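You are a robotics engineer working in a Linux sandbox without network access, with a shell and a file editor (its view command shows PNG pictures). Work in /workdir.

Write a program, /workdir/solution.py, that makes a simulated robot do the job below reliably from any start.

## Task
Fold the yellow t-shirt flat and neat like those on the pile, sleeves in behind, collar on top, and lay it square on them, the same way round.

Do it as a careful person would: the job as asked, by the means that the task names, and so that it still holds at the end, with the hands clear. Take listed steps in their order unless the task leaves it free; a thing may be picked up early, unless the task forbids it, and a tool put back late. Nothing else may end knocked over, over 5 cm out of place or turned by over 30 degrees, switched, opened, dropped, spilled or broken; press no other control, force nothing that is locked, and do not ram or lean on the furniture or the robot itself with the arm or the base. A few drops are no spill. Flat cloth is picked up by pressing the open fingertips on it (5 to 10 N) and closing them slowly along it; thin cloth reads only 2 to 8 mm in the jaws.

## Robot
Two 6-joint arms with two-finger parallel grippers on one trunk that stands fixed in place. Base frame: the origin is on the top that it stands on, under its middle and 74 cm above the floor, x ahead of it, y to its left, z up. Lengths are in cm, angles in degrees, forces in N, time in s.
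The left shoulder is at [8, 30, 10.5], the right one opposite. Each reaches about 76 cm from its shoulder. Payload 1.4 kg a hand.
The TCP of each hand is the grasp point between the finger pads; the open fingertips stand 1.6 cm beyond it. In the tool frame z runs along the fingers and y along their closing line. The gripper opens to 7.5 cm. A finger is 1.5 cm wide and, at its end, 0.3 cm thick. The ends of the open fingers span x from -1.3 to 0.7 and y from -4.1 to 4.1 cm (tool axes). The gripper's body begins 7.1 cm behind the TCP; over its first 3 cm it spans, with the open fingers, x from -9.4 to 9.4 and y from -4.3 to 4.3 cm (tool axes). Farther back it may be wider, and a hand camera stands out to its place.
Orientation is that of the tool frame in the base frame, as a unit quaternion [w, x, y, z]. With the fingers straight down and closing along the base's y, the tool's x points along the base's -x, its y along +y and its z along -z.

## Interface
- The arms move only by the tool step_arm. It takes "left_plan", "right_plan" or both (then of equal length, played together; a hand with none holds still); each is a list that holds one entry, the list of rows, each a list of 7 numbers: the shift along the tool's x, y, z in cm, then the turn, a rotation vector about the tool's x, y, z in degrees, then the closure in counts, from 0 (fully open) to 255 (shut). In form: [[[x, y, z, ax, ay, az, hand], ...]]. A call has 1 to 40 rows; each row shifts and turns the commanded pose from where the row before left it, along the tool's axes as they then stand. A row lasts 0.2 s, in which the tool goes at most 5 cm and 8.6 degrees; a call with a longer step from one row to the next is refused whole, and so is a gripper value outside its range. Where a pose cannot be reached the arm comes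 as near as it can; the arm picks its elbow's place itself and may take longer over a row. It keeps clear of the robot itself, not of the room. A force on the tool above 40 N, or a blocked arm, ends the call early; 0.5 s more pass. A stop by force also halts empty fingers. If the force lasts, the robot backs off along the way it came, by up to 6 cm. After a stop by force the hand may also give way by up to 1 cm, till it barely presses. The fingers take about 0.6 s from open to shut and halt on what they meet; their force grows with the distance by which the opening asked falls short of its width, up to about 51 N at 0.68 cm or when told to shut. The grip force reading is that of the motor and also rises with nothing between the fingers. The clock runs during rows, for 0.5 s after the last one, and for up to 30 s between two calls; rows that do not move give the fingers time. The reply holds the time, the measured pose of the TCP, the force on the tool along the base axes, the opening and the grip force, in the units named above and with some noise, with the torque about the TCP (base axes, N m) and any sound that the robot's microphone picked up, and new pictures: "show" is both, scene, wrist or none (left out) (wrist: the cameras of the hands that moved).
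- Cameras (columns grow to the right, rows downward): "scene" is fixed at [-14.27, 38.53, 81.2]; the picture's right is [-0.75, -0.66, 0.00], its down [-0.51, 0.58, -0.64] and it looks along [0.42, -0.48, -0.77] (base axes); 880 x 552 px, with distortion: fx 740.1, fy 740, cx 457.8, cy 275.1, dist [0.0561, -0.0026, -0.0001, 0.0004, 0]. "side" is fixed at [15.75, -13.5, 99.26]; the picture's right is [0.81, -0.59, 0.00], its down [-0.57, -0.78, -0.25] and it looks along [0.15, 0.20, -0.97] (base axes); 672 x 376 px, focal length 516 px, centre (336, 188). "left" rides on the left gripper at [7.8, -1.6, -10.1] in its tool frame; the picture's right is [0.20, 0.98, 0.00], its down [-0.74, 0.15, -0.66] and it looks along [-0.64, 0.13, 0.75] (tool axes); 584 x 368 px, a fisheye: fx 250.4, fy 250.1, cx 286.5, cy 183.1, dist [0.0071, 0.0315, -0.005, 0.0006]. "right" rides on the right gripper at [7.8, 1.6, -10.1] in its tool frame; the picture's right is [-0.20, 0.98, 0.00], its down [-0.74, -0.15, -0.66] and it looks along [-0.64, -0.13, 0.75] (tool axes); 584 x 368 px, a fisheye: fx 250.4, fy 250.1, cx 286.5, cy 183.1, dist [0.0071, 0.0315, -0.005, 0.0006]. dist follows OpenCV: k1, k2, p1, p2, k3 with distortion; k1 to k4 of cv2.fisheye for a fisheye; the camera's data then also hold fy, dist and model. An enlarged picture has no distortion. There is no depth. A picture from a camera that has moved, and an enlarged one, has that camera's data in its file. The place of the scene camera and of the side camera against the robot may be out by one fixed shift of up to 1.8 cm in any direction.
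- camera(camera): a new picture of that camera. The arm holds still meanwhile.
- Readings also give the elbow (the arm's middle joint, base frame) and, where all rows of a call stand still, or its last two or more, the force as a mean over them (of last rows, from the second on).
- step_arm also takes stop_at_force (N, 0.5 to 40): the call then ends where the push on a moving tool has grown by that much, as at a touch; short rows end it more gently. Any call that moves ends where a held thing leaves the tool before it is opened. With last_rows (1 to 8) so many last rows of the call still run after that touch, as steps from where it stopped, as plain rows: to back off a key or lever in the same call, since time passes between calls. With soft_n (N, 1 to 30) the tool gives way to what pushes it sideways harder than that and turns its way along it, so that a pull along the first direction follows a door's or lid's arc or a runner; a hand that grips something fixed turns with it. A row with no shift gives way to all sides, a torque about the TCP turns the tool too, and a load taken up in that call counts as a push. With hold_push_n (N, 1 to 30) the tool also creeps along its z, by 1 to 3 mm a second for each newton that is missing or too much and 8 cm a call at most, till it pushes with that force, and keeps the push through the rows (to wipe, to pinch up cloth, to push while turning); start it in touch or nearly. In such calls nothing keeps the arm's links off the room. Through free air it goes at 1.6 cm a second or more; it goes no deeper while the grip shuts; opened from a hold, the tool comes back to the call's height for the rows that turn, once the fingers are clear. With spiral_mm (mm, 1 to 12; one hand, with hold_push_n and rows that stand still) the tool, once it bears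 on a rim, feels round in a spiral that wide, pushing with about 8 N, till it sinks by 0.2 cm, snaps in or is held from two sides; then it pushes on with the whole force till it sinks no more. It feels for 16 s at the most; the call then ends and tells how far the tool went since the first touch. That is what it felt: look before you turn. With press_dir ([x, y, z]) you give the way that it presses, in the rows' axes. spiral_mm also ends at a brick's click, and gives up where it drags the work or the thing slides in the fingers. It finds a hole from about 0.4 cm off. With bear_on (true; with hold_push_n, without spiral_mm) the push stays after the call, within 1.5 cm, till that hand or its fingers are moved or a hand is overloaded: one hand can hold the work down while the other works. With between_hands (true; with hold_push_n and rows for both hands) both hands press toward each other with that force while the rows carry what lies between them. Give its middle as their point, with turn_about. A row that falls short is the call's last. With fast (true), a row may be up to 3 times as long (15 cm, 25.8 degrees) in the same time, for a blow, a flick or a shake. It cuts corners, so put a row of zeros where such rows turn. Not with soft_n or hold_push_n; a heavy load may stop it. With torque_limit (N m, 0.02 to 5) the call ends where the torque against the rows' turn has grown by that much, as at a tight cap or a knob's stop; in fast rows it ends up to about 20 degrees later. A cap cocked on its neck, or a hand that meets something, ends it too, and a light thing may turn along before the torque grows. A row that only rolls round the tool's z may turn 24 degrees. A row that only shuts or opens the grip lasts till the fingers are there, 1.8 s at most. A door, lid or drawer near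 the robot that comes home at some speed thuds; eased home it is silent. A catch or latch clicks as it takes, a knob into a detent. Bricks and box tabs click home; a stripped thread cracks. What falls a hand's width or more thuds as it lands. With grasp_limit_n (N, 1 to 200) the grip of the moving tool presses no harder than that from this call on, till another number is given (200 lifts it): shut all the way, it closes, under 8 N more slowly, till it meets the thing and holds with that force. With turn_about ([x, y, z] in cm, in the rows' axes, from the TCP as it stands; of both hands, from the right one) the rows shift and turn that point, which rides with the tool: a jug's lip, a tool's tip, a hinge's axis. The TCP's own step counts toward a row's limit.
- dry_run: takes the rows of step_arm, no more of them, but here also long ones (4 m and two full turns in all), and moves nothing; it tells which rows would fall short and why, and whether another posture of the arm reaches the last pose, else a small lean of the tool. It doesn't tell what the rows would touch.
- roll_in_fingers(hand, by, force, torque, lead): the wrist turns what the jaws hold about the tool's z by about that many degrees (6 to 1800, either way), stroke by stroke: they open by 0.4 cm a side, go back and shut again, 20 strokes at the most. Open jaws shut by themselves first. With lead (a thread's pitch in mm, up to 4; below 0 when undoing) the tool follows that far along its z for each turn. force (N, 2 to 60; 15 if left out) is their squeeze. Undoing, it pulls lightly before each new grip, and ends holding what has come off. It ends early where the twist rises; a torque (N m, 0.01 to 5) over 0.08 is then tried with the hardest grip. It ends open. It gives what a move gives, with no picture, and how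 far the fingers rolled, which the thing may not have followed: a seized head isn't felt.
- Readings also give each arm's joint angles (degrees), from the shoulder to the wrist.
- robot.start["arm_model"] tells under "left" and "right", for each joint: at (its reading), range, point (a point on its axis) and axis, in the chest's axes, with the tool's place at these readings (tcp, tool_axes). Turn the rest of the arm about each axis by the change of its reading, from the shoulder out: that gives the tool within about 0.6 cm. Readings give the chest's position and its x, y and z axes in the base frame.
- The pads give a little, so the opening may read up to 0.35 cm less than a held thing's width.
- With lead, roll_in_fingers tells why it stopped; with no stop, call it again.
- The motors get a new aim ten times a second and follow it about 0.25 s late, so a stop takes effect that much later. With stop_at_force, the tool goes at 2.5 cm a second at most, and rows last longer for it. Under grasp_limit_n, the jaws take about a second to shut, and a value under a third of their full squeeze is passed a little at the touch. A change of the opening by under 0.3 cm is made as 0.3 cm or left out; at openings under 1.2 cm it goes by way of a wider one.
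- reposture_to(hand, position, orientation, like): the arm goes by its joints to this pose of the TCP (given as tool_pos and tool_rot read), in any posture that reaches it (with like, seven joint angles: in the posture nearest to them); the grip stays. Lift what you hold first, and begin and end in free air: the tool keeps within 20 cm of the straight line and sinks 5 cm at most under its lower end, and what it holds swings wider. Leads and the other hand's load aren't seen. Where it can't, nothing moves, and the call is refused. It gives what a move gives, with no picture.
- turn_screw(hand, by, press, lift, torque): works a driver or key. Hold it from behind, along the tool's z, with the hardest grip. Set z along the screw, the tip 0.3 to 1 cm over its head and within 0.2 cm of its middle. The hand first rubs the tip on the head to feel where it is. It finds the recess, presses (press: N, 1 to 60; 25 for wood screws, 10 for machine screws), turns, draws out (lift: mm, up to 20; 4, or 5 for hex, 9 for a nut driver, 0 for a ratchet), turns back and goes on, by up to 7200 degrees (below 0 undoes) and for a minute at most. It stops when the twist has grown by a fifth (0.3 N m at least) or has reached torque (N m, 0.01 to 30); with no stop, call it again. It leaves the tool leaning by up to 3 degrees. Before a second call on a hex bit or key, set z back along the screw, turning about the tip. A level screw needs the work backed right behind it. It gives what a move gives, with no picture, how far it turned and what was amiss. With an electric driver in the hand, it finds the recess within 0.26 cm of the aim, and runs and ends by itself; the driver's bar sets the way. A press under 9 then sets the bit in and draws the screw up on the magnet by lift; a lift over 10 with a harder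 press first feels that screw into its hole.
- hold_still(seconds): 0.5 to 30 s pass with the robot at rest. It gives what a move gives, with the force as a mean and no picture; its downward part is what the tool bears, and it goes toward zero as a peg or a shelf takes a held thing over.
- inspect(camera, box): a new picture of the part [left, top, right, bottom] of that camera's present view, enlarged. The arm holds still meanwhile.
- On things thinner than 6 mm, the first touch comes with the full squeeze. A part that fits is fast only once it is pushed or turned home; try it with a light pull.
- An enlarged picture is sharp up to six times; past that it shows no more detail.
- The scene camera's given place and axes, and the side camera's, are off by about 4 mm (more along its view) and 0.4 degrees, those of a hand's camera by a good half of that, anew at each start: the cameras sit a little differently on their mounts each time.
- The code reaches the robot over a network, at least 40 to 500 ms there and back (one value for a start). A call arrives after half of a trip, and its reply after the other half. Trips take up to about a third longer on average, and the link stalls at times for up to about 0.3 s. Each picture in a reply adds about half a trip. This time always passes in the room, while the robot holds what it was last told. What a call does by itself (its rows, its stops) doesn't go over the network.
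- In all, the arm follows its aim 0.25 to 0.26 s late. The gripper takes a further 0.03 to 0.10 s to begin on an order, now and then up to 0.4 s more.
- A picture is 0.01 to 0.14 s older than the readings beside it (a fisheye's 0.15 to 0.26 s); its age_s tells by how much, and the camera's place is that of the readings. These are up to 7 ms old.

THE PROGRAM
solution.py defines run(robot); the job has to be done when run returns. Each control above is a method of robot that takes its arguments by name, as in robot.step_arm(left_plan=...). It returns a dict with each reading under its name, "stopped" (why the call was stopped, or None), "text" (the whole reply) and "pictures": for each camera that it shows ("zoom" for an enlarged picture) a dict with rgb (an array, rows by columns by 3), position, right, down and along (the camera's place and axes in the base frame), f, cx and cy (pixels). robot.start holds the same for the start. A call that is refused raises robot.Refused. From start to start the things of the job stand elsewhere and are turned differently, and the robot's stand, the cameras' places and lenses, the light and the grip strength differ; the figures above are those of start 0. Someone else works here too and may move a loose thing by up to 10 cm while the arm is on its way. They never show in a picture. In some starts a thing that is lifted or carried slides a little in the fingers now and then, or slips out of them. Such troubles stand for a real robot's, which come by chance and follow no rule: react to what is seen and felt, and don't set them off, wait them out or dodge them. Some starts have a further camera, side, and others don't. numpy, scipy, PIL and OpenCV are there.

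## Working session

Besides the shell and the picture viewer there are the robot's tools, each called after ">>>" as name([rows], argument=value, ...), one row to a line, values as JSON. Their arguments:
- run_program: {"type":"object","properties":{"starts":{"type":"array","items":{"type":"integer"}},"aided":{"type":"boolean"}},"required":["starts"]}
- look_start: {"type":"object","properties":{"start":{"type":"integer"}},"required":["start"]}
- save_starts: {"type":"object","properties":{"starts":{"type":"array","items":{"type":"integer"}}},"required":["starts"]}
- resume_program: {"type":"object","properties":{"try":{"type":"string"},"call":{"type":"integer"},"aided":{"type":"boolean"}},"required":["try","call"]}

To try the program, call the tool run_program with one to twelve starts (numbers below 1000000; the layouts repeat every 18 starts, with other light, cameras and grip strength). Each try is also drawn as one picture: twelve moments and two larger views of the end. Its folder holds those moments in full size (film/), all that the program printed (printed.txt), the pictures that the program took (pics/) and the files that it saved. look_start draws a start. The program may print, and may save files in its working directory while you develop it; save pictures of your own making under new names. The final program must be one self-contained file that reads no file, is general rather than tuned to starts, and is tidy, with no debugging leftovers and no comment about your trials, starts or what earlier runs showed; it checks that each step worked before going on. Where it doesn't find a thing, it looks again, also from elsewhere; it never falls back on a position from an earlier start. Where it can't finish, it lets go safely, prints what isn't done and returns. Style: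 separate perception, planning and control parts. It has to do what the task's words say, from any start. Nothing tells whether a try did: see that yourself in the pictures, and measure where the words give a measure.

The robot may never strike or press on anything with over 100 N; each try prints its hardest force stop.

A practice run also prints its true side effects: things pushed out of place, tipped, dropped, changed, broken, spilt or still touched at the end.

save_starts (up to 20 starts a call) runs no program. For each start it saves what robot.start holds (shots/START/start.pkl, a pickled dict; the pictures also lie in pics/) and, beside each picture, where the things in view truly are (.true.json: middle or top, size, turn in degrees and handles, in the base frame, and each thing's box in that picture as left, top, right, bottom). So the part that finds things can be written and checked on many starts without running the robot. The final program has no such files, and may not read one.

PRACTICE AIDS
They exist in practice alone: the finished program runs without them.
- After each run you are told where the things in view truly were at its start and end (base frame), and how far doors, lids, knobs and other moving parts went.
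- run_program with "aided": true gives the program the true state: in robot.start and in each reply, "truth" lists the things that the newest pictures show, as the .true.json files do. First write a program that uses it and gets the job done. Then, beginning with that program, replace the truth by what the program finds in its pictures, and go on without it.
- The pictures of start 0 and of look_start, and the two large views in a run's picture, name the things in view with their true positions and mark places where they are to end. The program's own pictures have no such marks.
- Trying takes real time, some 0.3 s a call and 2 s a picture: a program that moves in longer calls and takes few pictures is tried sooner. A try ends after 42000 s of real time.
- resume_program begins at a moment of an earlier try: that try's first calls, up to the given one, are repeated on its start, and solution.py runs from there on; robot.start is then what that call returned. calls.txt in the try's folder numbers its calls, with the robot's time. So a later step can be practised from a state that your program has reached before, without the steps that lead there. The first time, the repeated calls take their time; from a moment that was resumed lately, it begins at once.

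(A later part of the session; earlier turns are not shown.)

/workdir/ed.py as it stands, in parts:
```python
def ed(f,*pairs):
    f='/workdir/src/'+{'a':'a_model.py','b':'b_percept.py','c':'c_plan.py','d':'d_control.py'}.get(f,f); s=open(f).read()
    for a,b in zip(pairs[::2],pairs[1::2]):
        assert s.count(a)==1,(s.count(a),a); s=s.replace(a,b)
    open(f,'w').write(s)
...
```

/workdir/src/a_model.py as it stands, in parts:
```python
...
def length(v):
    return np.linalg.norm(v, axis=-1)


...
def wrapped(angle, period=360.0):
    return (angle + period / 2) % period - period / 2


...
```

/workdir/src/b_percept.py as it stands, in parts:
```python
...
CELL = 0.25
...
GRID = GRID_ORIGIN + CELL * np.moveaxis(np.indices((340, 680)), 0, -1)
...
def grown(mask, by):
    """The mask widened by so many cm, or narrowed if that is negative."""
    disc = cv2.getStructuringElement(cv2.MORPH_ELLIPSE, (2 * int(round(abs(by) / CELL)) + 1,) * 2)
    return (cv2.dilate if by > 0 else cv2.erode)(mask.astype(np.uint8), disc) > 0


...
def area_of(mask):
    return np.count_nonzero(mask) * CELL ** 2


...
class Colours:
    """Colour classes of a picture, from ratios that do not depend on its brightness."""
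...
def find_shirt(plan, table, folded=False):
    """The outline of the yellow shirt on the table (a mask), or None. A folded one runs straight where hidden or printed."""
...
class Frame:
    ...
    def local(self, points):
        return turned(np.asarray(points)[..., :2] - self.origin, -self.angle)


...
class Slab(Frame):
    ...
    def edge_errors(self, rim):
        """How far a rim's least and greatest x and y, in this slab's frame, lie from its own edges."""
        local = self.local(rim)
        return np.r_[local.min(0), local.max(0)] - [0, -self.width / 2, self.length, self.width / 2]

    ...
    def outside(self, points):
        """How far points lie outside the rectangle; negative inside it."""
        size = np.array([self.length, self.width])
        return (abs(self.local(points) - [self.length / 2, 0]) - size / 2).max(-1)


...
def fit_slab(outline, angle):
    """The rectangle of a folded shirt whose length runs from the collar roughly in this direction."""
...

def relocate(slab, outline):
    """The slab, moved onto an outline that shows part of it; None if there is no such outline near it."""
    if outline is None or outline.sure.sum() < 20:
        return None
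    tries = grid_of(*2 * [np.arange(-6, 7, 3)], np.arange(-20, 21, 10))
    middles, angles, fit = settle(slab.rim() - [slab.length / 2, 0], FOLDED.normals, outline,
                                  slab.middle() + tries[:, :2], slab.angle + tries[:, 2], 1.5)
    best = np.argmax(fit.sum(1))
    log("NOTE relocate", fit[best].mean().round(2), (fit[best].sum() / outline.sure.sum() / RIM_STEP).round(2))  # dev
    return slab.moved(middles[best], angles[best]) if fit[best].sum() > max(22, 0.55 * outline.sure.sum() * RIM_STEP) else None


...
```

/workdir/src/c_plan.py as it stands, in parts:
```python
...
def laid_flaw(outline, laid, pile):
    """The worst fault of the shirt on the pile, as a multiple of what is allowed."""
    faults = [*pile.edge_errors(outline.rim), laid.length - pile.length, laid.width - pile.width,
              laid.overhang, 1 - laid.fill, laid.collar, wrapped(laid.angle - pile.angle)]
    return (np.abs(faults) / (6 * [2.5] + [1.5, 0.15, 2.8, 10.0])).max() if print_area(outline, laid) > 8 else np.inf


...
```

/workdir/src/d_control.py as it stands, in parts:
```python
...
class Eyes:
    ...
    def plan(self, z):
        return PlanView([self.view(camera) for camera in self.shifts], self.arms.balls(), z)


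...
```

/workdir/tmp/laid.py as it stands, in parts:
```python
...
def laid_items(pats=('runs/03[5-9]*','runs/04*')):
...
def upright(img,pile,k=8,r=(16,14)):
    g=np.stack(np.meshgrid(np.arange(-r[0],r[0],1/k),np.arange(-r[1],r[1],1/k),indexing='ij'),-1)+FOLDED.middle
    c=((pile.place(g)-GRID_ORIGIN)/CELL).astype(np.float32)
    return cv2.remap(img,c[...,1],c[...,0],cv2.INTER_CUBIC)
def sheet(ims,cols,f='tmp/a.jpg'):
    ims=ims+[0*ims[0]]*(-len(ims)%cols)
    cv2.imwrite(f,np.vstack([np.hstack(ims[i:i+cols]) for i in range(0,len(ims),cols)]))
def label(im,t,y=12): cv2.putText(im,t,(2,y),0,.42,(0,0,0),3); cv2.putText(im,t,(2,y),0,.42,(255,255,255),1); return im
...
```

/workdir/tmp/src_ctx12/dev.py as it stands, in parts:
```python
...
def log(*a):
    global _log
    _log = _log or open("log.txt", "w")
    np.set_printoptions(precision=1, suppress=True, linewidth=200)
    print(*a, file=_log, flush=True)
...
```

```bash
cd /workdir && sed -n 300,620p src/d_control.py; cat src/dev.py
```

```text
            self.arms.move(Leg({hand: aim.raised(up)}, 2.5))
            if self.arms.tip(hand)[2] - self.arms.aim[hand].pos[2] > 1.3:
                break
        return self.arms.tip(hand)[2] - aim.pos[2]

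    def turn_over(self, turnover, packet, trim):
        """Takes the packet by all the layers of its outer side and turns it over onto the pile."""
        hand, (outside, inside, shut) = turnover.hand, turnover.scoop(packet)
        self.travel({hand: outside.raised(8.0)}, after=[Leg({hand: outside.raised(3.0)}, 12)])
        log("NOTE packet", [*packet.origin, packet.angle, packet.length, packet.width, turnover.way]); peek(self, hand, "before")  # dev
        up = self._feel_for_table(hand, outside) + 0.2
        log("NOTE z0", up)  # dev
        self.arms.move(Leg({hand: outside.raised(up)}, 4), Leg({hand: inside.raised(up)}, 6), Leg({hand: inside.raised(up)}),
                       Leg({hand: shut}, seconds=0.8), Leg({hand: shut}))
        self._check_grip([hand])
        peek(self, hand, "shut")  # dev
        stand, lay = ([Leg({hand: aim}, 11, 0.6 if aim.gap else 0.2) for aim in aims] for aims in turnover.arc(packet, trim, max(up - 0.2, 0))[1:])
        self.arms.move(*stand)
        self._check_grip([hand])
        peek(self, hand, "stands")  # dev
        self.arms.move(*lay[:-3]); peek(self, hand, "down"); lay = lay[-3:]  # dev
        self.arms.move(*lay)
        self.released = []

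    def stroke(self, stops):
        self.travel(stops[0], after=[Leg(stop, 14) for stop in stops[1:]])

    def put_down(self):
        """After a mishap: lays whatever hangs in the hands in the middle of the table, and clears them."""
        released = self.released
        for _ in range(3):
            try:
                held = [hand for hand in HANDS if self.arms.holds(hand) and self.arms.tip(hand)[2] > 7]
                idle = [hand for hand in HANDS if hand not in held]
                if idle:
                    self._let_go(idle)
                    self.released = released
                if held:
                    centre = self.postures.site.centre
                    aims = {hand: Aim(at_height(centre + [-2, SIDE[hand] * 14], 4.0), SIDE[hand] * -20.0) for hand in held}
                    high = {hand: aim.to(at_height(aim.pos, max(self.arms.tip(hand)[2], 25.0))) for hand, aim in aims.items()}
                    self.arms.move(*self.postures.route(self.arms.aim, high), Leg(aims, 30))
                    self._let_go(held)
                return
            except Interrupted:
                continue


class Job:
    """The steps of the job. Each looks first, acts only if the shirt lies as it should, and returns the next step."""

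    MOST_STEPS = 70
    MOST_WEAR = 15  # Spreading shifts the shirt's front and back against each other, until it hangs from one hand again.

    def __init__(self, robot):
        self.arms = Arms(robot)
        self.eyes = Eyes(robot, self.arms)
        self.edges = find_table(self.eyes.plan(0.0))
        self.postures = Postures(self.arms.chains, Site(self.edges))
        self.moves = Moves(self.arms, self.eyes, self.postures)
        self.rng = np.random.default_rng(0)
        self.pile = self.lookout = self.correction = self.direction = self.packet = self.turnover = None
        self.trim = np.zeros(2)
        self.steps_left = self.MOST_STEPS
        self.repeats = self.misses = self.stalls = self.wear = self.restarts = 0

    def work(self):
        step = self.survey
        step = first_step(self) or step  # dev
        while step:
            if self.steps_left == 0:
                raise Unfinished("the shirt did not come to lie neatly on the pile")
            self.steps_left -= 1
            log("STEP", step.__name__, self.arms.reading["time"]); check_cap(self, step)  # dev
            try:
                following, self.misses = step(), 0
            except Interrupted:
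                log("TROUBLE", sys.exc_info()[1])  # dev
                self.moves.put_down()
                following, self.misses = step, self.misses + 1
            step, self.repeats = following, self.repeats + 1 if following == step else 0

    def _note_pile(self, frame):
        self.pile = Slab(frame.origin, frame.angle)
        self.postures.site = Site(self.edges, self.pile)
        self.arms.reach = self.postures.site.reach

    def _sight_pile(self, guess):
        """Looks for the pile with the hands' cameras, first at a rough placing of it, till one has it in full view."""
        sweep = [Frame(self.arms.chains[hand].foot + 17 * heading(SIDE[hand] * bearing), SIDE[hand] * bearing)
                 for bearing in (55, 15, 100, -30) for hand in HANDS]
        tries = 0
        while guess or sweep:
            guess = guess or sweep.pop(0)
            self.lookout = self.postures.lookout(self.eyes.on_hands, Slab(guess.origin, guess.angle))
            view = self.moves.look_from(self.lookout)
            plan = PlanView([view], [], PILE_RIM_HEIGHT)
            found = find_pile(plan)
            if found: keep_pile(plan, found)  # dev
            if found and found.fit.mean() > 0.4 and on_grid(plan.seen, found.place(FOLDED.points)).mean() > 0.95 - 0.1 * tries:
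                return view, found
            guess, tries = (found, tries + 1) if tries < 3 else (None, 0)
        raise Unfinished("the pile was not found")

    def _locate_pile(self, guess):
        """Notes where the pile lies for the fingers, and how the view of it from the lookout has to be corrected."""
        view, found = self._sight_pile(guess)
        self._note_pile(found)
        for _ in range(2):
            guess = self.pile
            plan = PlanView([self.moves.look_from(self.postures.close_look(guess, PILE_RIM_HEIGHT))], [], PILE_RIM_HEIGHT)
            self._note_pile(relocate(guess, pile_outline(plan)) or guess)
            keep_pile(plan, self.pile)  # dev
            if length(self.pile.middle() - guess.middle()) < 2:
                break
        self.correction = camera_error(view, self.pile)
        log("NOTE correction", self.correction)  # dev
        self.moves.rest()

    def _find_shirt(self, z):
        """The shirt's outline. Where the fixed cameras show too little of it, the hands' cameras look too."""
        site, plan = self.postures.site, self.eyes.plan(z)
        outline = find_shirt(plan, site.table)
        places = [self.pile.middle(), site.centre, site.centre + [-5, 35], site.centre - [5, 35]]
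        while places and (outline is None or outline.sure.mean() < 0.6):
            if outline:
                places.sort(key=lambda place: length(outline.rim[~outline.sure] - place).mean())
            plan.add(self.moves.look_from(self.postures.lookout(self.eyes.on_hands, self.pile.moved(places.pop(0), 90.0))), [])
            self.moves.rest()
            outline = find_shirt(plan, site.table)
        if outline is None or outline.sure.sum() < 20:
            raise Unfinished("the yellow shirt was not found on the table")
        self.plan = plan  # dev
        return outline

    def _sight_packet(self, guess):
        """The packet, located in the same way as the pile, if it lies near this guess; else None."""
        for _ in range(2):
            plan = PlanView([self.moves.look_from(self.postures.close_look(guess, PACKET_RIM_HEIGHT))], [], PACKET_RIM_HEIGHT)
            found = relocate(guess, find_shirt(plan, guess.outside(GRID) < 10))
            keep(plan, find_shirt(plan, guess.outside(GRID) < 10), slab=found, text="close", also=guess, box=around(np.clip(guess.middle(), (-1, -66), (46, 66)))); local_truth()  # dev
            if found is None or length(found.middle() - guess.middle()) < 3:
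                break
            guess = found
        return found

    def _passes(self, flaw):
        """Whether to go on with work of this flaw. The demand eases with each new beginning, and ends when no other is possible."""
        log("NOTE flaw", round(float(flaw), 2))  # dev
        return flaw <= (1 + 0.15 * self.restarts if self.steps_left > 14 else 3)

    def _begin_anew(self):
        self.restarts, self.wear = self.restarts + 1, np.inf
        self.moves.rest()
        return self.open_up

    def _drag_out(self, aims):
        self.moves.drag_out(aims)
        self.stalls = self.wear = 0

    def _shove(self, stages, staying=None):
        """Slides the shirt on the table by the hands' aims before and after, if there are any. Tells whether that was done."""
        if not stages or self.repeats > 5:
            return False
        self.moves.shove(*({hand: self.postures.pressing(hand, aim) for hand, aim in aims.items()} for aims in stages))
        self.direction += np.mean([end.yaw - stages[0][hand].yaw for hand, end in stages[1].items()])
        if staying not in stages[0]:
            self.moves.rest(list(stages[0]))
        return True

    def survey(self):
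        """Finds the table's edges and the pile."""
        self.moves.rest()
        self.edges = find_table(self.eyes.plan(0.0))
        self._locate_pile(find_pile(self.eyes.plan(PILE_RIM_HEIGHT))
                          or find_pile(PlanView([self.eyes.view(hand) for hand in HANDS], [], PILE_RIM_HEIGHT)))
        log("site", self.postures.site.front, self.postures.site.lane, self.pile)  # dev
        return self.open_up

    def open_up(self):
        """One move toward a shirt that lies open. The last one lays it face down, with its near side folded onto its back."""
        outline = self._find_shirt(0.4)
        site, match, depth = self.postures.site, recognise(outline), min(3.0 + self.misses, 5.0)
        note = f" {match and round(match.score)} A{area_of(outline.mask):.0f} P{area_of(outline.printed):.0f} w{self.wear} t{self.arms.reading['time']:.0f}"  # dev
        line = open_fold_line(outline, match, site) if match and self.misses < 3 and self.wear < self.MOST_WEAR + 4 else None
        aims = line is not None and self.postures.share(line_grasps(line, depth))
        if aims:
            keep(self.plan, outline, match, line_grasps(line, depth), "fold" + note)  # dev
            across = (aims["left"].pos - aims["right"].pos)[:2]
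            flap_ahead = (line[0] - match.place(OPEN.middle)) @ turned(across, -90) > 0
            self.moves.spread(aims, taut=True)
            self.direction, self.stalls, self.wear = 90.0 * np.sign(across @ heading(match.angle)), 0, self.wear + 2
            return self.fold_far_side if flap_ahead and print_area(outline, match) > 2.5 else self.open_up
        self.stalls, choices = self.stalls + 1 if match else 0, []
        if self.wear >= self.MOST_WEAR:
            self.moves.released = []
        if match:
            pick = sleeve_grasps if self.wear >= self.MOST_WEAR else side_grasps if self.stalls % 3 else shoulder_grasps
            choices = pick(outline, match, site, depth)
        tag = pick.__name__[:-7] if choices else "corner"  # dev
        choices += corner_grasps(outline, site, self.moves.released, depth, self.rng)
        possible = list(itertools.islice(filter(None, map(self.postures.share, choices)), max(self.misses, 1)))
        aims = possible[-1] if possible else plan_fetch(self.postures, outline, self.pile)
        if not aims:
            raise Unfinished("the yellow shirt lies out of reach")
        keep(self.plan, outline, match, [Grasp(a.pos[:2], a.yaw + 90, a.gap) for a in aims.values()], tag + note)  # dev
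        if len(aims) == 2:
            self.moves.spread(aims)
            self.wear += 3 if match else 1
        else:
            self._drag_out(aims)
        return self.open_up

    def fold_far_side(self):
        """Folds the far side and sleeve onto the shirt's back, which leaves a strip."""
        outline = self._find_shirt(0.4)
        match = recognise(outline)
        keep(self.plan, outline, match, text="first")  # dev
        if not match or abs(wrapped(match.angle - self.direction)) > 30 or print_area(outline, match) > 2.5:
            return self.open_up
        if not self._passes(near_side_flaw(outline, match)):
            return self.open_up
        goal = place_for_side_flip(match, self.postures.site)
        log("NOTE tip", match.place(np.array(SLEEVE_TIP) * [1, far_side(match)]), match.angle, goal)  # dev
        if goal:
            return self.fold_far_side if self._shove(plan_slide(self.postures, match, goal, 6.0)) else self.open_up
        flip = self.misses < 3 and self._passes(far_side_flaw(match)) and plan_side_flip(self.postures, outline, match)
        if not flip:
            return self.open_up
        self.moves.flip(flip, outline, match)
        return self.fold_hem

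    def fold_hem(self):
        """Folds the strip's hem onto its shoulders, which leaves a packet."""
        outline = self._find_shirt(1.0)
        strip = fit_slab(outline, self.direction)
        keep(self.plan, outline, slab=strip, text="strip")  # dev
        if self.misses > 3 or not self._passes(strip.flaw(SHIRT_LENGTH)):
            return self._begin_anew()
        flip = plan_hem_flip(self.postures, outline, strip)
        if flip:
            self.moves.flip(flip, outline, strip)
            return self.check_packet
        goal = place_for_hem_flip(self.postures, outline, strip)
        return self.fold_hem if self._shove(goal and plan_slide(self.postures, strip, goal, 4.0)) else self._begin_anew()

    def check_packet(self):
        """Checks the packet's shape, and looks at the pile again, since it may have been moved."""
        self.moves.rest()
        outline = self._find_shirt(PACKET_RIM_HEIGHT)
        self.packet = fit_slab(outline, self.direction)
        keep(self.plan, outline, slab=self.packet, text="packet")  # dev
        if self.pile.outside(self.packet.middle()) < 0:
            return self.check_pile
        if not self._passes(self.packet.flaw(PACKET_LENGTH)) or print_area(outline, self.packet) > 20:
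            return self._begin_anew()
        self._locate_pile(self.pile)
        self.turnover = plan_turnover(self.postures, self.pile)
        if self.turnover is None:
            raise Unfinished("the shirt is folded, but there is no room beside the pile to turn it onto it")
        log("NOTE turnover", (self.turnover.roll, self.turnover.slant, self.turnover.skew, self.turnover.offset))  # dev
        return self.carry

    def carry(self):
        """Slides the packet beside the pile, turns it face up and lays it on the pile."""
        packet = self.packet if self.repeats == 0 else self.misses < 3 and self._sight_packet(self.packet)
        if not packet:
            return self.check_packet
        berth, self.packet, self.direction = self.turnover.berth(packet), packet, packet.angle
        log("NOTE berth", berth.local(packet.middle()) - [packet.length / 2, 0], wrapped(packet.angle - berth.angle))  # dev
        if self.repeats and berth.distance(packet) < 1.4 + 0.3 * self.repeats:
            self.moves.turn_over(self.turnover, packet, self.trim)
            return self.smooth
        self.packet, stages = plan_carry(self.postures, packet, berth)
        return self.carry if self._shove(stages, self.turnover.hand) else self._begin_anew()

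    def smooth(self):
        """Strokes the side of the shirt flat by which it was held."""
        stroke_test(self)  # dev
        if self.misses < 2:
            self.moves.stroke(plan_strokes(self.postures, self.pile, 5.4))
        return self.check_pile

    def check_pile(self):
        """Checks that the shirt lies neat and square on the pile, and takes it off again if not. Returns None when the job is done."""
        view = self.moves.look_from(self.lookout).corrected(self.correction)
        plan = PlanView([view], [], PILE_HEIGHT + PACKET_RIM_HEIGHT)
        outline = find_shirt(plan, self.pile.outside(GRID) < 16, folded=True)
        if outline is None:
            return self._begin_anew()
        self._note_pile(moved_pile(PlanView([view], [], PILE_RIM_HEIGHT), self.pile) or self.pile)
        laid = fit_slab(outline, self.pile.angle)
        keep_laid(plan, outline, laid, self.pile); log("NOTE edges", self.pile.edge_errors(outline.rim), "flaw", round(laid_flaw(outline, laid, self.pile), 2)); peek(self.moves, *self.lookout, "laid")  # dev
        if laid_flaw(outline, laid, self.pile) <= 1:
            return None
        aims = self.steps_left > 14 and plan_fetch(self.postures, outline, self.pile)
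        if not aims:
            raise Unfinished("the shirt lies on the pile, but not neat and square")
        if self.repeats == 0:
            self.trim -= 0.5 * np.clip(self.pile.local(laid.middle()) - FOLDED.middle, -3, 3)
        check_cap(self, self.open_up, 0)  # dev
        self._drag_out(aims)
        return self.open_up


def run(robot):
    cv2.setNumThreads(1)
    log_truth(robot.start)  # dev
    job = Job(robot)
    try:
        job.work()
    except Unfinished as reason:
        print(f"Not done: {reason}.")
        job.moves.put_down()

import time, os, sys
_log = None
def log(*a):
    global _log
    _log = _log or open("log.txt", "w")
    np.set_printoptions(precision=1, suppress=True, linewidth=200)
    print(*a, file=_log, flush=True)
TRUTH = {}
PILE = {}
CAP, REDO = 300, False
_p = [0]
def log_picture(camera, reply):
    _p[0] += 1
    log(f"      picture {_p[0]} {camera} t={reply.get('time')}")
def true_pile():
    a = PILE["yaw"] - 90
    return Slab(np.array(PILE["centre"][:2]) - FOLDED_LENGTH / 2 * heading(a), a)
def around(p, r=18):
    c = np.rint(p); return (c[0] - r, c[0] + r, c[1] - r, c[1] + r)
def keep_pile(plan, m):
    text = f"pile {m.score:.0f} {m.fit.mean():.2f}" if hasattr(m, "fit") else "pile"
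    if PILE: t = true_pile(); text += f" {t.local(m.place(FOLDED.middle)) - FOLDED.middle} {wrapped(m.angle - t.angle):.1f}"
    keep(plan, None, m if hasattr(m, "fit") else None, also=None if hasattr(m, "fit") else m, text=text, box=around(np.clip(m.place(FOLDED.middle), (-1, -66), (46, 66))))
def keep_laid(plan, outline, slab, ref):
    keep(plan, outline, slab=slab, text=f"laid {ref.local(slab.middle()) - [ref.length / 2, 0]} {wrapped(slab.angle - ref.angle):.0f} P{print_area(outline, slab):.0f}", box=around(ref.middle(), 20), k=4, also=ref)
    local_truth()
def check_cap(job, step, cap=None):
    if step == job.open_up and job.arms.reading["time"] > (CAP if cap is None or REDO else cap): raise Unfinished("cap")
def local_truth():
    if PILE:
        t = true_pile(); log("   ON PILE", t.local(np.array(TRUTH["own_corners"] + [TRUTH["neck"]])).round(1).tolist(), {k: v for k, v in TRUTH.items() if k not in ("name", "own_corners", "neck", "box")})
def log_truth(r):
    for t in r.get("truth", []):
        if "teal" in t["name"] and (t["centre"], t["yaw"]) != (PILE.get("centre"), PILE.get("yaw")):
            PILE.update(t); log("      truth pile", t["centre"], t["yaw"])
    t = [t for t in r.get("truth", []) if t["name"].startswith("yellow")]
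    if t and t[0].get("own_corners") != TRUTH.get("own_corners"):
        TRUTH.update(t[0])
        log("      truth", t[0].get("own_corners"), "neck", t[0].get("neck"), "open", t[0].get("lies_open"), "top", t[0].get("top_z"))
def sketch(plan, outline=None, match=None, grasps=(), text="", box=(2, 54, -36, 36), k=2, truth=None, slab=None, also=None):
    i0, i1 = [int((v - GRID_ORIGIN[0]) / CELL) for v in box[:2]]; j0, j1 = [int((v - GRID_ORIGIN[1]) / CELL) for v in box[2:]]
    im = cv2.resize(plan.rgb[i0:i1 + 1, j0:j1 + 1][::-1, ::-1, ::-1].copy(), None, fx=k, fy=k, interpolation=cv2.INTER_CUBIC)
    px = lambda p: (int(round((box[3] - p[1]) / CELL * k + k / 2)), int(round((box[1] - p[0]) / CELL * k + k / 2)))
    if outline is not None:
        for p, s in zip(outline.rim[::2], outline.sure[::2]): cv2.circle(im, px(p), 0, (255, 255, 255) if s else (0, 0, 255), -1)
    if match is not None:
        for p, f in zip(match.place((OPEN if len(match.fit) == len(OPEN.points) else FOLDED).points), match.fit): cv2.circle(im, px(p), 2 if f > .5 else 1, (0, 255, 0) if f > .5 else (255, 0, 255), -1)
    if slab is not None:
        cv2.polylines(im, [np.array([px(p) for p in slab.place(np.array([[0, -.5], [1, -.5], [1, .5], [0, .5]]) * [slab.length, slab.width])])], True, (255, 0, 255), 1)
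        text += f" {slab.length:.1f}x{slab.width:.1f} tp{slab.taper:.1f} sk{slab.skew:.1f} ov{slab.overhang:.1f} f{slab.fill:.2f} c{slab.collar:.1f}"
        log("   slab", slab.origin, round(float(slab.angle), 1), text)
    if also is not None:
        cv2.polylines(im, [np.array([px(p) for p in also.place(np.array([[0, -.5], [1, -.5], [1, .5], [0, .5]]) * [also.length, also.width])])], True, (0, 255, 0), 1)
    for g in grasps:
        d = heading(g.closing) * g.gap / 2
        cv2.line(im, px(g.point - d), px(g.point + d), (0, 0, 255), 2)
    truth = truth or TRUTH
    if truth.get("own_corners"):
        for n, p in zip("hhssn", truth["own_corners"] + [truth["neck"]]): cv2.putText(im, n, (px(p)[0] - 4, px(p)[1] + 4), 0, .5, (0, 0, 0), 1)
    cv2.putText(im, text, (4, im.shape[0] - 8), 0, .55, (0, 0, 0), 3); cv2.putText(im, text, (4, im.shape[0] - 8), 0, .55, (255, 255, 255), 1)
    return im
_n = [0]
def keep(plan, outline=None, match=None, grasps=(), text="", **k):
    _n[0] += 1
    cv2.imwrite(f"s{_n[0]:02d}.jpg", sketch(plan, outline, match, grasps, text, **k))
    np.savez_compressed(f"s{_n[0]:02d}.npz", rgb=plan.rgb, seen=plan.seen, truth=np.array(TRUTH["own_corners"] + [TRUTH["neck"]] if TRUTH.get("own_corners") else []))
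    log(f"== s{_n[0]:02d}", text, [(g.point, round(float(g.closing)), g.gap) for g in grasps])
def first_step(job): return None
def start_number():
    try: return int(os.getcwd().split("start")[-1].split("_")[0])
    except ValueError: return 0
_s = [0]
def peek(moves, hand, tag):
    im = moves.eyes.view(hand).rgb[..., ::-1].copy(); cv2.putText(im, tag, (6, 360), 0, .7, (0, 0, 255), 2)
    _s[0] += 1; cv2.imwrite(f"h{_s[0]:02d}.jpg", im); log("== h", _s[0], tag, "tip", moves.arms.tip(hand), moves.arms.width(hand))
def laid_look(job):
    view = job.moves.look_from(job.lookout).corrected(job.correction)
    plan = PlanView([view], [], PILE_HEIGHT + PACKET_RIM_HEIGHT)
    outline = find_shirt(plan, job.pile.outside(GRID) < 16, folded=True)
    if outline: keep_laid(plan, outline, fit_slab(outline, job.pile.angle), job.pile); log("NOTE edges", job.pile.edge_errors(outline.rim), "pile", [*job.pile.origin, job.pile.angle])
def stroke_test(job):
    if job.misses: return
    for z in (7.0, 6.2):
        laid_look(job); log("NOTE stroke", z); stops = plan_strokes(job.postures, job.pile, z)
        job.moves.stroke(stops[:3]); job.arms.move(*(Leg(s, 14) for s in stops[3:7])); job.arms.move(Leg(stops[7], 14))
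    laid_look(job)
```

```bash
cd /workdir && cat tmp/cr.py; cat tmp/laid.py; cat build.py; cat ed.py; cat fake.py
```

```text
exec(open('tmp/laid.py').read())
def shading(plan, outline, slab, s1=0.45, s2=1.5):
    colours = Colours(plan.rgb)
    plain = grown(outline.mask & colours.yellow & plan.seen, -0.75) & (length((slab.local(GRID) - [0.5, slab.collar]) * [1, 1.1]) > 8.0)
    def mean(r):
        return cv2.GaussianBlur(np.log(colours.value) * plain, (0, 0), r / CELL) / (cv2.GaussianBlur(np.float32(plain), (0, 0), r / CELL) + 1e-6)
    return (mean(s2) - mean(s1)) * plain, plain
ims=[]
for n,p,pile,_ in laid_items():
    o=find_shirt(p,pile.outside(GRID)<16,folded=True); s=fit_slab(o,pile.angle)
    d,plain=shading(p,o,s)
    rms=100*np.sqrt((d[plain]**2).mean()); a=area_of(d>0.06)
    im=p.rgb[...,::-1].copy(); im[d>0.06]=(255,0,255)
    im=upright(im,pile); label(im,n); label(im,f'rms{rms:.1f} a{a:.0f} a4:{area_of(d>0.04):.0f} fl{laid_flaw(o,s,pile):.2f}',232); label(im,f'{s.length:.1f}x{s.width:.1f} t{s.taper:.1f} s{s.skew:.1f} o{s.overhang:.1f} f{s.fill:.2f}',250); label(im,f'c{s.collar:.1f} a{wrapped(s.angle-pile.angle):.0f} {pile.edge_errors(o.rim)}',26)
    ims.append((rms,im))
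ims.sort(key=lambda x:x[0]); sheet([i for _,i in ims][:40],8)
exec(open('devlib.py').read())
import re
class PV: pass
def laid_items(pats=('runs/03[5-9]*','runs/04*')):
    for d in sorted(sum((glob.glob(p) for p in pats),[])):
        if not os.path.exists(d+'/log.txt'): continue
        L=open(d+'/log.txt').read().split('\n')
        for i,l in enumerate(L):
            m=re.match(r'== (s\d+) laid \[\s*(\S+)\s+(\S+?)\s*\] (\S+)',l)
            if not m: continue
            v=list(map(float,re.findall(r'-?\d+\.?\d*',L[i-1]))); s=Slab(np.array(v[:2]),v[2],v[7],v[8])
            ang=s.angle-float(m[4]); pile=Slab(np.zeros(2),0).moved(s.middle()-turned([float(m[2]),float(m[3])],ang),ang)
            z=np.load(f'{d}/{m[1]}.npz'); p=PV(); p.rgb,p.seen,p.z=z['rgb'],z['seen'],5.8
            yield d[5:].replace('_start','/')+m[1],p,pile,L[i+1]
def upright(img,pile,k=8,r=(16,14)):
    g=np.stack(np.meshgrid(np.arange(-r[0],r[0],1/k),np.arange(-r[1],r[1],1/k),indexing='ij'),-1)+FOLDED.middle
    c=((pile.place(g)-GRID_ORIGIN)/CELL).astype(np.float32)
    return cv2.remap(img,c[...,1],c[...,0],cv2.INTER_CUBIC)
def sheet(ims,cols,f='tmp/a.jpg'):
    ims=ims+[0*ims[0]]*(-len(ims)%cols)
    cv2.imwrite(f,np.vstack([np.hstack(ims[i:i+cols]) for i in range(0,len(ims),cols)]))
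def label(im,t,y=12): cv2.putText(im,t,(2,y),0,.42,(0,0,0),3); cv2.putText(im,t,(2,y),0,.42,(255,255,255),1); return im
if __name__=='__main__' and sys.argv[0].endswith('laid.py'):
    ims=[label(upright(p.rgb[...,::-1].copy(),pile),n) for n,p,pile,_ in laid_items()]
    print(len(ims)); sheet(ims,8)
import glob,sys
src=''.join(open(f).read()+'\n' for f in sorted(glob.glob('/workdir/src/[a-d]_*.py')))
if 'final' in sys.argv:
    src=''.join(l for l in src.splitlines(True) if not l.rstrip().endswith('# dev')).rstrip()+'\n'
else:
    src+=open('/workdir/src/dev.py').read()
    for a in sys.argv[1:]: src+=open(a).read()
open('/workdir/solution.py','w').write(src)
def ed(f,*pairs):
    f='/workdir/src/'+{'a':'a_model.py','b':'b_percept.py','c':'c_plan.py','d':'d_control.py'}.get(f,f); s=open(f).read()
    for a,b in zip(pairs[::2],pairs[1::2]):
        assert s.count(a)==1,(s.count(a),a); s=s.replace(a,b)
    open(f,'w').write(s)
def cut(f,a,b,new):
    f='/workdir/src/'+{'a':'a_model.py','b':'b_percept.py','c':'c_plan.py','d':'d_control.py'}.get(f,f); s=open(f).read(); i=s.index(a); j=s.index(b,i) if b else len(s); open(f,'w').write(s[:i]+new+s[j:])
"""Kinematic stand-in: fake.py START scenario,scenario,...  (one scenario per release)"""
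import pickle,sys,os,numpy as np, importlib.util, cv2
from scipy.spatial.transform import Rotation as Rot
import glob,json
def truth(i):
    T=[json.load(open(f)) for f in glob.glob(f'/workdir/shots/{i}/pics/*.true.json')]
    return [t for j in T for t in (j if isinstance(j,list) else j.get('things',j))]
class Done(BaseException): pass
class Fake:
    class Refused(Exception): pass
    def __init__(s,i,m,scen):
        s.start=pickle.load(open(f'/workdir/shots/{i}/start.pkl','rb')); s.s=dict(s.start); s.start['truth']=truth(i); s.m=m; s.scen=scen; s.k=0; s.shut=False; s.i=i
        s.ch={h:m.Chain(h,s.start['arm_model'][h],np.array(s.start['chest position'])) for h in m.HANDS}
    def low(s,h,P,rows):
        s.held=getattr(s,'held',{})
        for p,r in zip(P,rows):
            if r[6]==255 and p[2]<4: s.held[h]=True
            elif r[6]<200 and s.held.get(h): s.held[h]=False; s.rel=True
        if P[:,2].max()<1 and all(r[6]==0 for r in rows) and len(rows)>2:
            turn=-sum(r[5] for r in rows); print('shove',h,s.p0.round(),P[-1].round(),round(turn))
            if hasattr(s,'pose') and (h=='left' or not s.both): c,a=s.pose; s.pose=P[-1,:2]+s.m.turned(c-s.p0[:2],turn/1.08),a+turn/1.08
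        return bool(s.held.get(h))
    def step_arm(s,**k):
        m=s.m; B={}; s.both='left_plan' in k and 'right_plan' in k
        n=max(len(k[h+'_plan'][0]) for h in m.HANDS if h+'_plan' in k)
        for h in m.HANDS:
            rows=k[h+'_plan'][0] if h+'_plan' in k else [[0]*7]*n; assert len(rows)==n<=40
            q=s.s[h+'_tool_rot'];R=Rot.from_quat(list(q[1:])+[q[0]]);p=np.array(s.s[h+'_tool_pos']); P=[];Rs=[]
            f=3 if k.get('fast') else 1; s.p0=p+R.apply(m.TIP_IN_TOOL)
            for r in rows:
                assert np.linalg.norm(r[:3])<=5*f and np.linalg.norm(r[3:6])<=8.6*f,r
                p=p+R.apply(r[:3]);R=R*Rot.from_rotvec(r[3:6],degrees=True); P.append(p+R.apply(m.TIP_IN_TOOL)); Rs.append(R.as_matrix())
            P,Rs=np.array(P),np.array(Rs); c=s.ch[h]; B[h]=c.balls(P,Rs); sl=c.slack(P,Rs); cl=c.clearance(B[h])
            if sl.min()<0: print('t',s.s['time'],h,'REACH',P[sl.argmin()].round(),sl.min().round())
            if np.nanmin(cl)<1: print('t',s.s['time'],h,'STAND',P[np.nanargmin(cl)].round(),np.nanmin(cl).round(1))
            if np.nanmax(B[h][...,0]+c.radii)>56: print('t',s.s['time'],h,'WALL',np.nanmax(B[h][...,0]+c.radii).round(1))
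            if h+'_plan' in k:
                q=R.as_quat(); s.s[h+'_tool_rot']=[q[3],*q[:3]]; s.s[h+'_tool_pos']=list(p); s.s[h+'_width']=max(.4*s.low(h,P,rows),7.5*(1-r[6]/255))
        d=(np.linalg.norm(B['left'][:,:,None]-B['right'][:,None],axis=-1)-c.radii-c.radii[:,None]).min((1,2))
        if np.nanmin(d)<1: print('t',s.s['time'],'ARMS row',np.nanargmin(d),np.nanmin(d).round(1))
        if getattr(s,'rel',0): s.k+=1; s.rel=False
        s.s['time']=round(s.s['time']+.2*n+.6,1)
        return dict(s.s)
    def hold_still(s,seconds): return dict(s.s)
    def camera(s,camera):
        m=s.m
        if s.k>=len(s.scen): raise Done
        sc=s.scen[s.k]; pic=dict(s.s['pictures'][camera])
        if camera in m.HANDS:
            g=m.SIDE[camera]; R=m.matrix_of(s.s[camera+'_tool_rot']); A=np.array([[.2*g,.98,0],[-.74,.15*g,-.66],[-.64,.13*g,.75]])@R.T
            pic.update(position=s.s[camera+'_tool_pos']+R@[7.8,-1.6*g,-10.1],right=A[0],down=A[1],along=A[2]); v=m.View(pic)
            px=np.moveaxis(np.indices(pic['rgb'].shape[:2])[::-1],0,-1).astype(float)
            side=s.camera('side')['pictures']['side']; im=m.sampled(side['rgb'],m.View(side).project(m.at_height(v.on_plane(px,0),0))); im[im.max(-1)==0]=(80,120,170)
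            t=[t for t in s.start['truth'] if 'teal' in t['name']][0]; a=t['yaw']-90; pile=m.Slab(np.array(t['centre'][:2])-11.45*m.heading(a),a)
            P=pile.local(v.on_plane(px,2.5)); o=m.FOLDED.outside(P); im[o<6]=(80,120,170); im[o<0]=(40,130,125); im[m.length(P-m.PRINT)<3.5]=(220,220,220)
            if sc=='pack':
                c,a=s.pose; Q=m.turned(v.on_plane(px,1.6)-c,-a)+m.OPEN.middle; y=m.Colours(im).warm; im[y]=(80,120,170); im[(m.FOLDED.outside(Q)<0)&(Q[...,0]<22.3)]=(210,170,40)
            if sc=='piled': P=pile.local(v.on_plane(px,5.5)); im[m.FOLDED.outside(P)<0]=(210,170,40); im[m.length(P-m.PRINT)<3.5]=(220,220,220)
            pic['rgb']=im
        elif sc!='heap':
            im=pic['rgb'].copy(); v=m.View(pic); rng=np.random.default_rng(s.i*100+s.k)
            poly=lambda P,c: cv2.fillPoly(im,[np.rint(v.project(m.at_height(P,0))*16).astype(np.int32)],c,shift=4)
            poly([[10,-33],[44,-33],[44,30],[10,30],[10,19],[6.5,19],[6.5,-19],[10,-19]],(80,120,170))
            if sc.endswith('.npz'):
                z=np.load(sc); H,W=im.shape[:2]; P=v.on_plane(np.moveaxis(np.indices((H,W))[::-1],0,-1).astype(float),0.4); im=m.on_grid(z['rgb'],P)
            else:
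                if sc in('up','down'): a=(90 if s.i%2 else -90)+rng.uniform(-25,25); c=np.array([28,-3])+rng.uniform(-2,2,2)
                else:
                    if not hasattr(s,'pose'): s.pose=np.array([24,-2.])+rng.uniform(-1,1,2),(90 if s.i%2 else -90)+rng.uniform(-3,3)
                    c,a=s.pose
                T=lambda P: c+m.turned(np.array(P)-m.OPEN.middle,a); P=m.OPEN.points.copy()
                if sc=='first': g=np.sign(a); P[:,1]=g*np.minimum(g*P[:,1],9.5)
                if sc in('strip','pack'): P[:,1]=np.clip(P[:,1],-9.5,9.5)
                if sc=='pack': P[:,0]=np.minimum(P[:,0],22)
                if sc!='piled': poly(T(P),(210,170,40))
                if sc=='up': poly(T([[12,0],[20,4],[20,-4]]),(220,220,220))
            pic['rgb']=im
        return dict(pictures={camera:pic},text='',stopped=None,truth=s.start['truth'])
    def inspect(s,camera,box): return dict(s.s,pictures={'zoom':s.camera(camera)['pictures'][camera]})
if __name__=='__main__':
    sp=importlib.util.spec_from_file_location('solution','/workdir/solution.py'); m=importlib.util.module_from_spec(sp); sys.modules['solution']=m; sp.loader.exec_module(m)
    d=f'/workdir/tmp/fake_start{sys.argv[1]}'; os.makedirs(d,exist_ok=True); os.chdir(d)
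    try: m.run(Fake(int(sys.argv[1]),m,sys.argv[2].split(',')))
    except Done: print('scenarios used up')
```

```bash
cd /workdir && cp -r src tmp/src_ctx13 && cat > tmp/e1.py <<'EOF'
from ed import *
ed('b','''def relocate(slab, outline):''','''def find_creases(plan, outline, slab):
    """Mask of the narrow shadows that ridges cast on the plain cloth of a folded shirt, away from its collar."""
    colours = Colours(plan.rgb)
    plain = grown(outline.mask & colours.yellow & plan.seen, -0.75) & (length((slab.local(GRID) - [0.5, slab.collar]) * [1, 1.1]) > 8.0)

    def brightness(reach):
        total, weight = (cv2.GaussianBlur(np.float32(layer), (0, 0), reach / CELL) for layer in (plain * np.log(colours.value), plain))
        return total / (weight + 1e-6)

    return plain & (brightness(1.5) - brightness(0.45) > 0.06)


def relocate(slab, outline):''')
EOF
PYTHONPATH=. python tmp/e1.py && python build.py && cat > tmp/cr2.py <<'EOF'
exec(open('tmp/laid.py').read())
ims=[]
for n,p,pile,tr in laid_items(('runs/04*',)):
    o=find_shirt(p,pile.outside(GRID)<16,folded=True); s=fit_slab(o,pile.angle)
    c=find_creases(p,o,s); way=-(1 if pile.local([32,0])[1]>0 else -1)
    held=c&(way*pile.local(GRID)[...,1]>-1)
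    im=p.rgb[...,::-1].copy(); im[c]=(255,0,255)
    im=upright(im,pile); label(im,n); label(im,f'h{area_of(held):.1f} o{area_of(c&~held):.1f} fl{laid_flaw(o,s,pile):.2f} z{re.search("top_z.: ([0-9.]+)",tr)[1] if "top_z" in tr else ""}',232); label(im,f'{s.length:.1f}x{s.width:.1f} t{s.taper:.1f} s{s.skew:.1f} o{s.overhang:.1f} f{s.fill:.2f}',250); label(im,f'c{s.collar:.1f} a{wrapped(s.angle-pile.angle):.0f} {pile.edge_errors(o.rim)}',26)
    ims.append(im)
print(len(ims)); sheet(ims,8)
EOF
python tmp/cr2.py; grep -h "ON PILE" runs/041_start92/log.txt | tail -4
```

```text
35
   ON PILE [[1.7, -3.6], [1.9, 4.1], [9.9, -4.1], [9.3, 5.1], [0.8, -1.7]] {'centre': [23.0, 56.3, 5.5], 'corners': [[10.2, 50.1, 6.6], [29.3, 45.4, 5.5], [33.9, 62.9, 6.7], [16.7, 68.9, 4.6]], 'top_z': 8.8, 'lies_open': 0.27}
   ON PILE [[1.7, -3.6], [1.9, 4.2], [9.9, -4.1], [9.3, 5.1], [0.8, -1.7]] {'centre': [23.0, 56.4, 5.4], 'corners': [[10.2, 50.3, 6.6], [29.3, 45.4, 5.5], [34.1, 63.0, 6.1], [16.8, 68.9, 4.6]], 'top_z': 8.4, 'lies_open': 0.27}
   ON PILE [[1.7, -3.6], [1.9, 4.5], [9.9, -4.1], [9.3, 5.1], [0.8, -1.1]] {'centre': [23.1, 56.5, 5.4], 'corners': [[10.2, 50.8, 6.9], [29.5, 45.6, 4.7], [34.3, 63.0, 5.7], [16.8, 68.9, 4.4]], 'top_z': 8.3, 'lies_open': 0.27}
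   ON PILE [[3.8, -2.1], [3.2, 10.5], [9.9, 2.4], [9.1, 8.7], [1.1, 8.5]] {'centre': [24.8, 62.5, 4.8], 'corners': [[15.5, 51.1, 5.3], [29.1, 54.0, 8.0], [34.5, 67.3, 1.0], [14.7, 72.6, 2.6]], 'top_z': 11.2, 'lies_open': 0.24}
```

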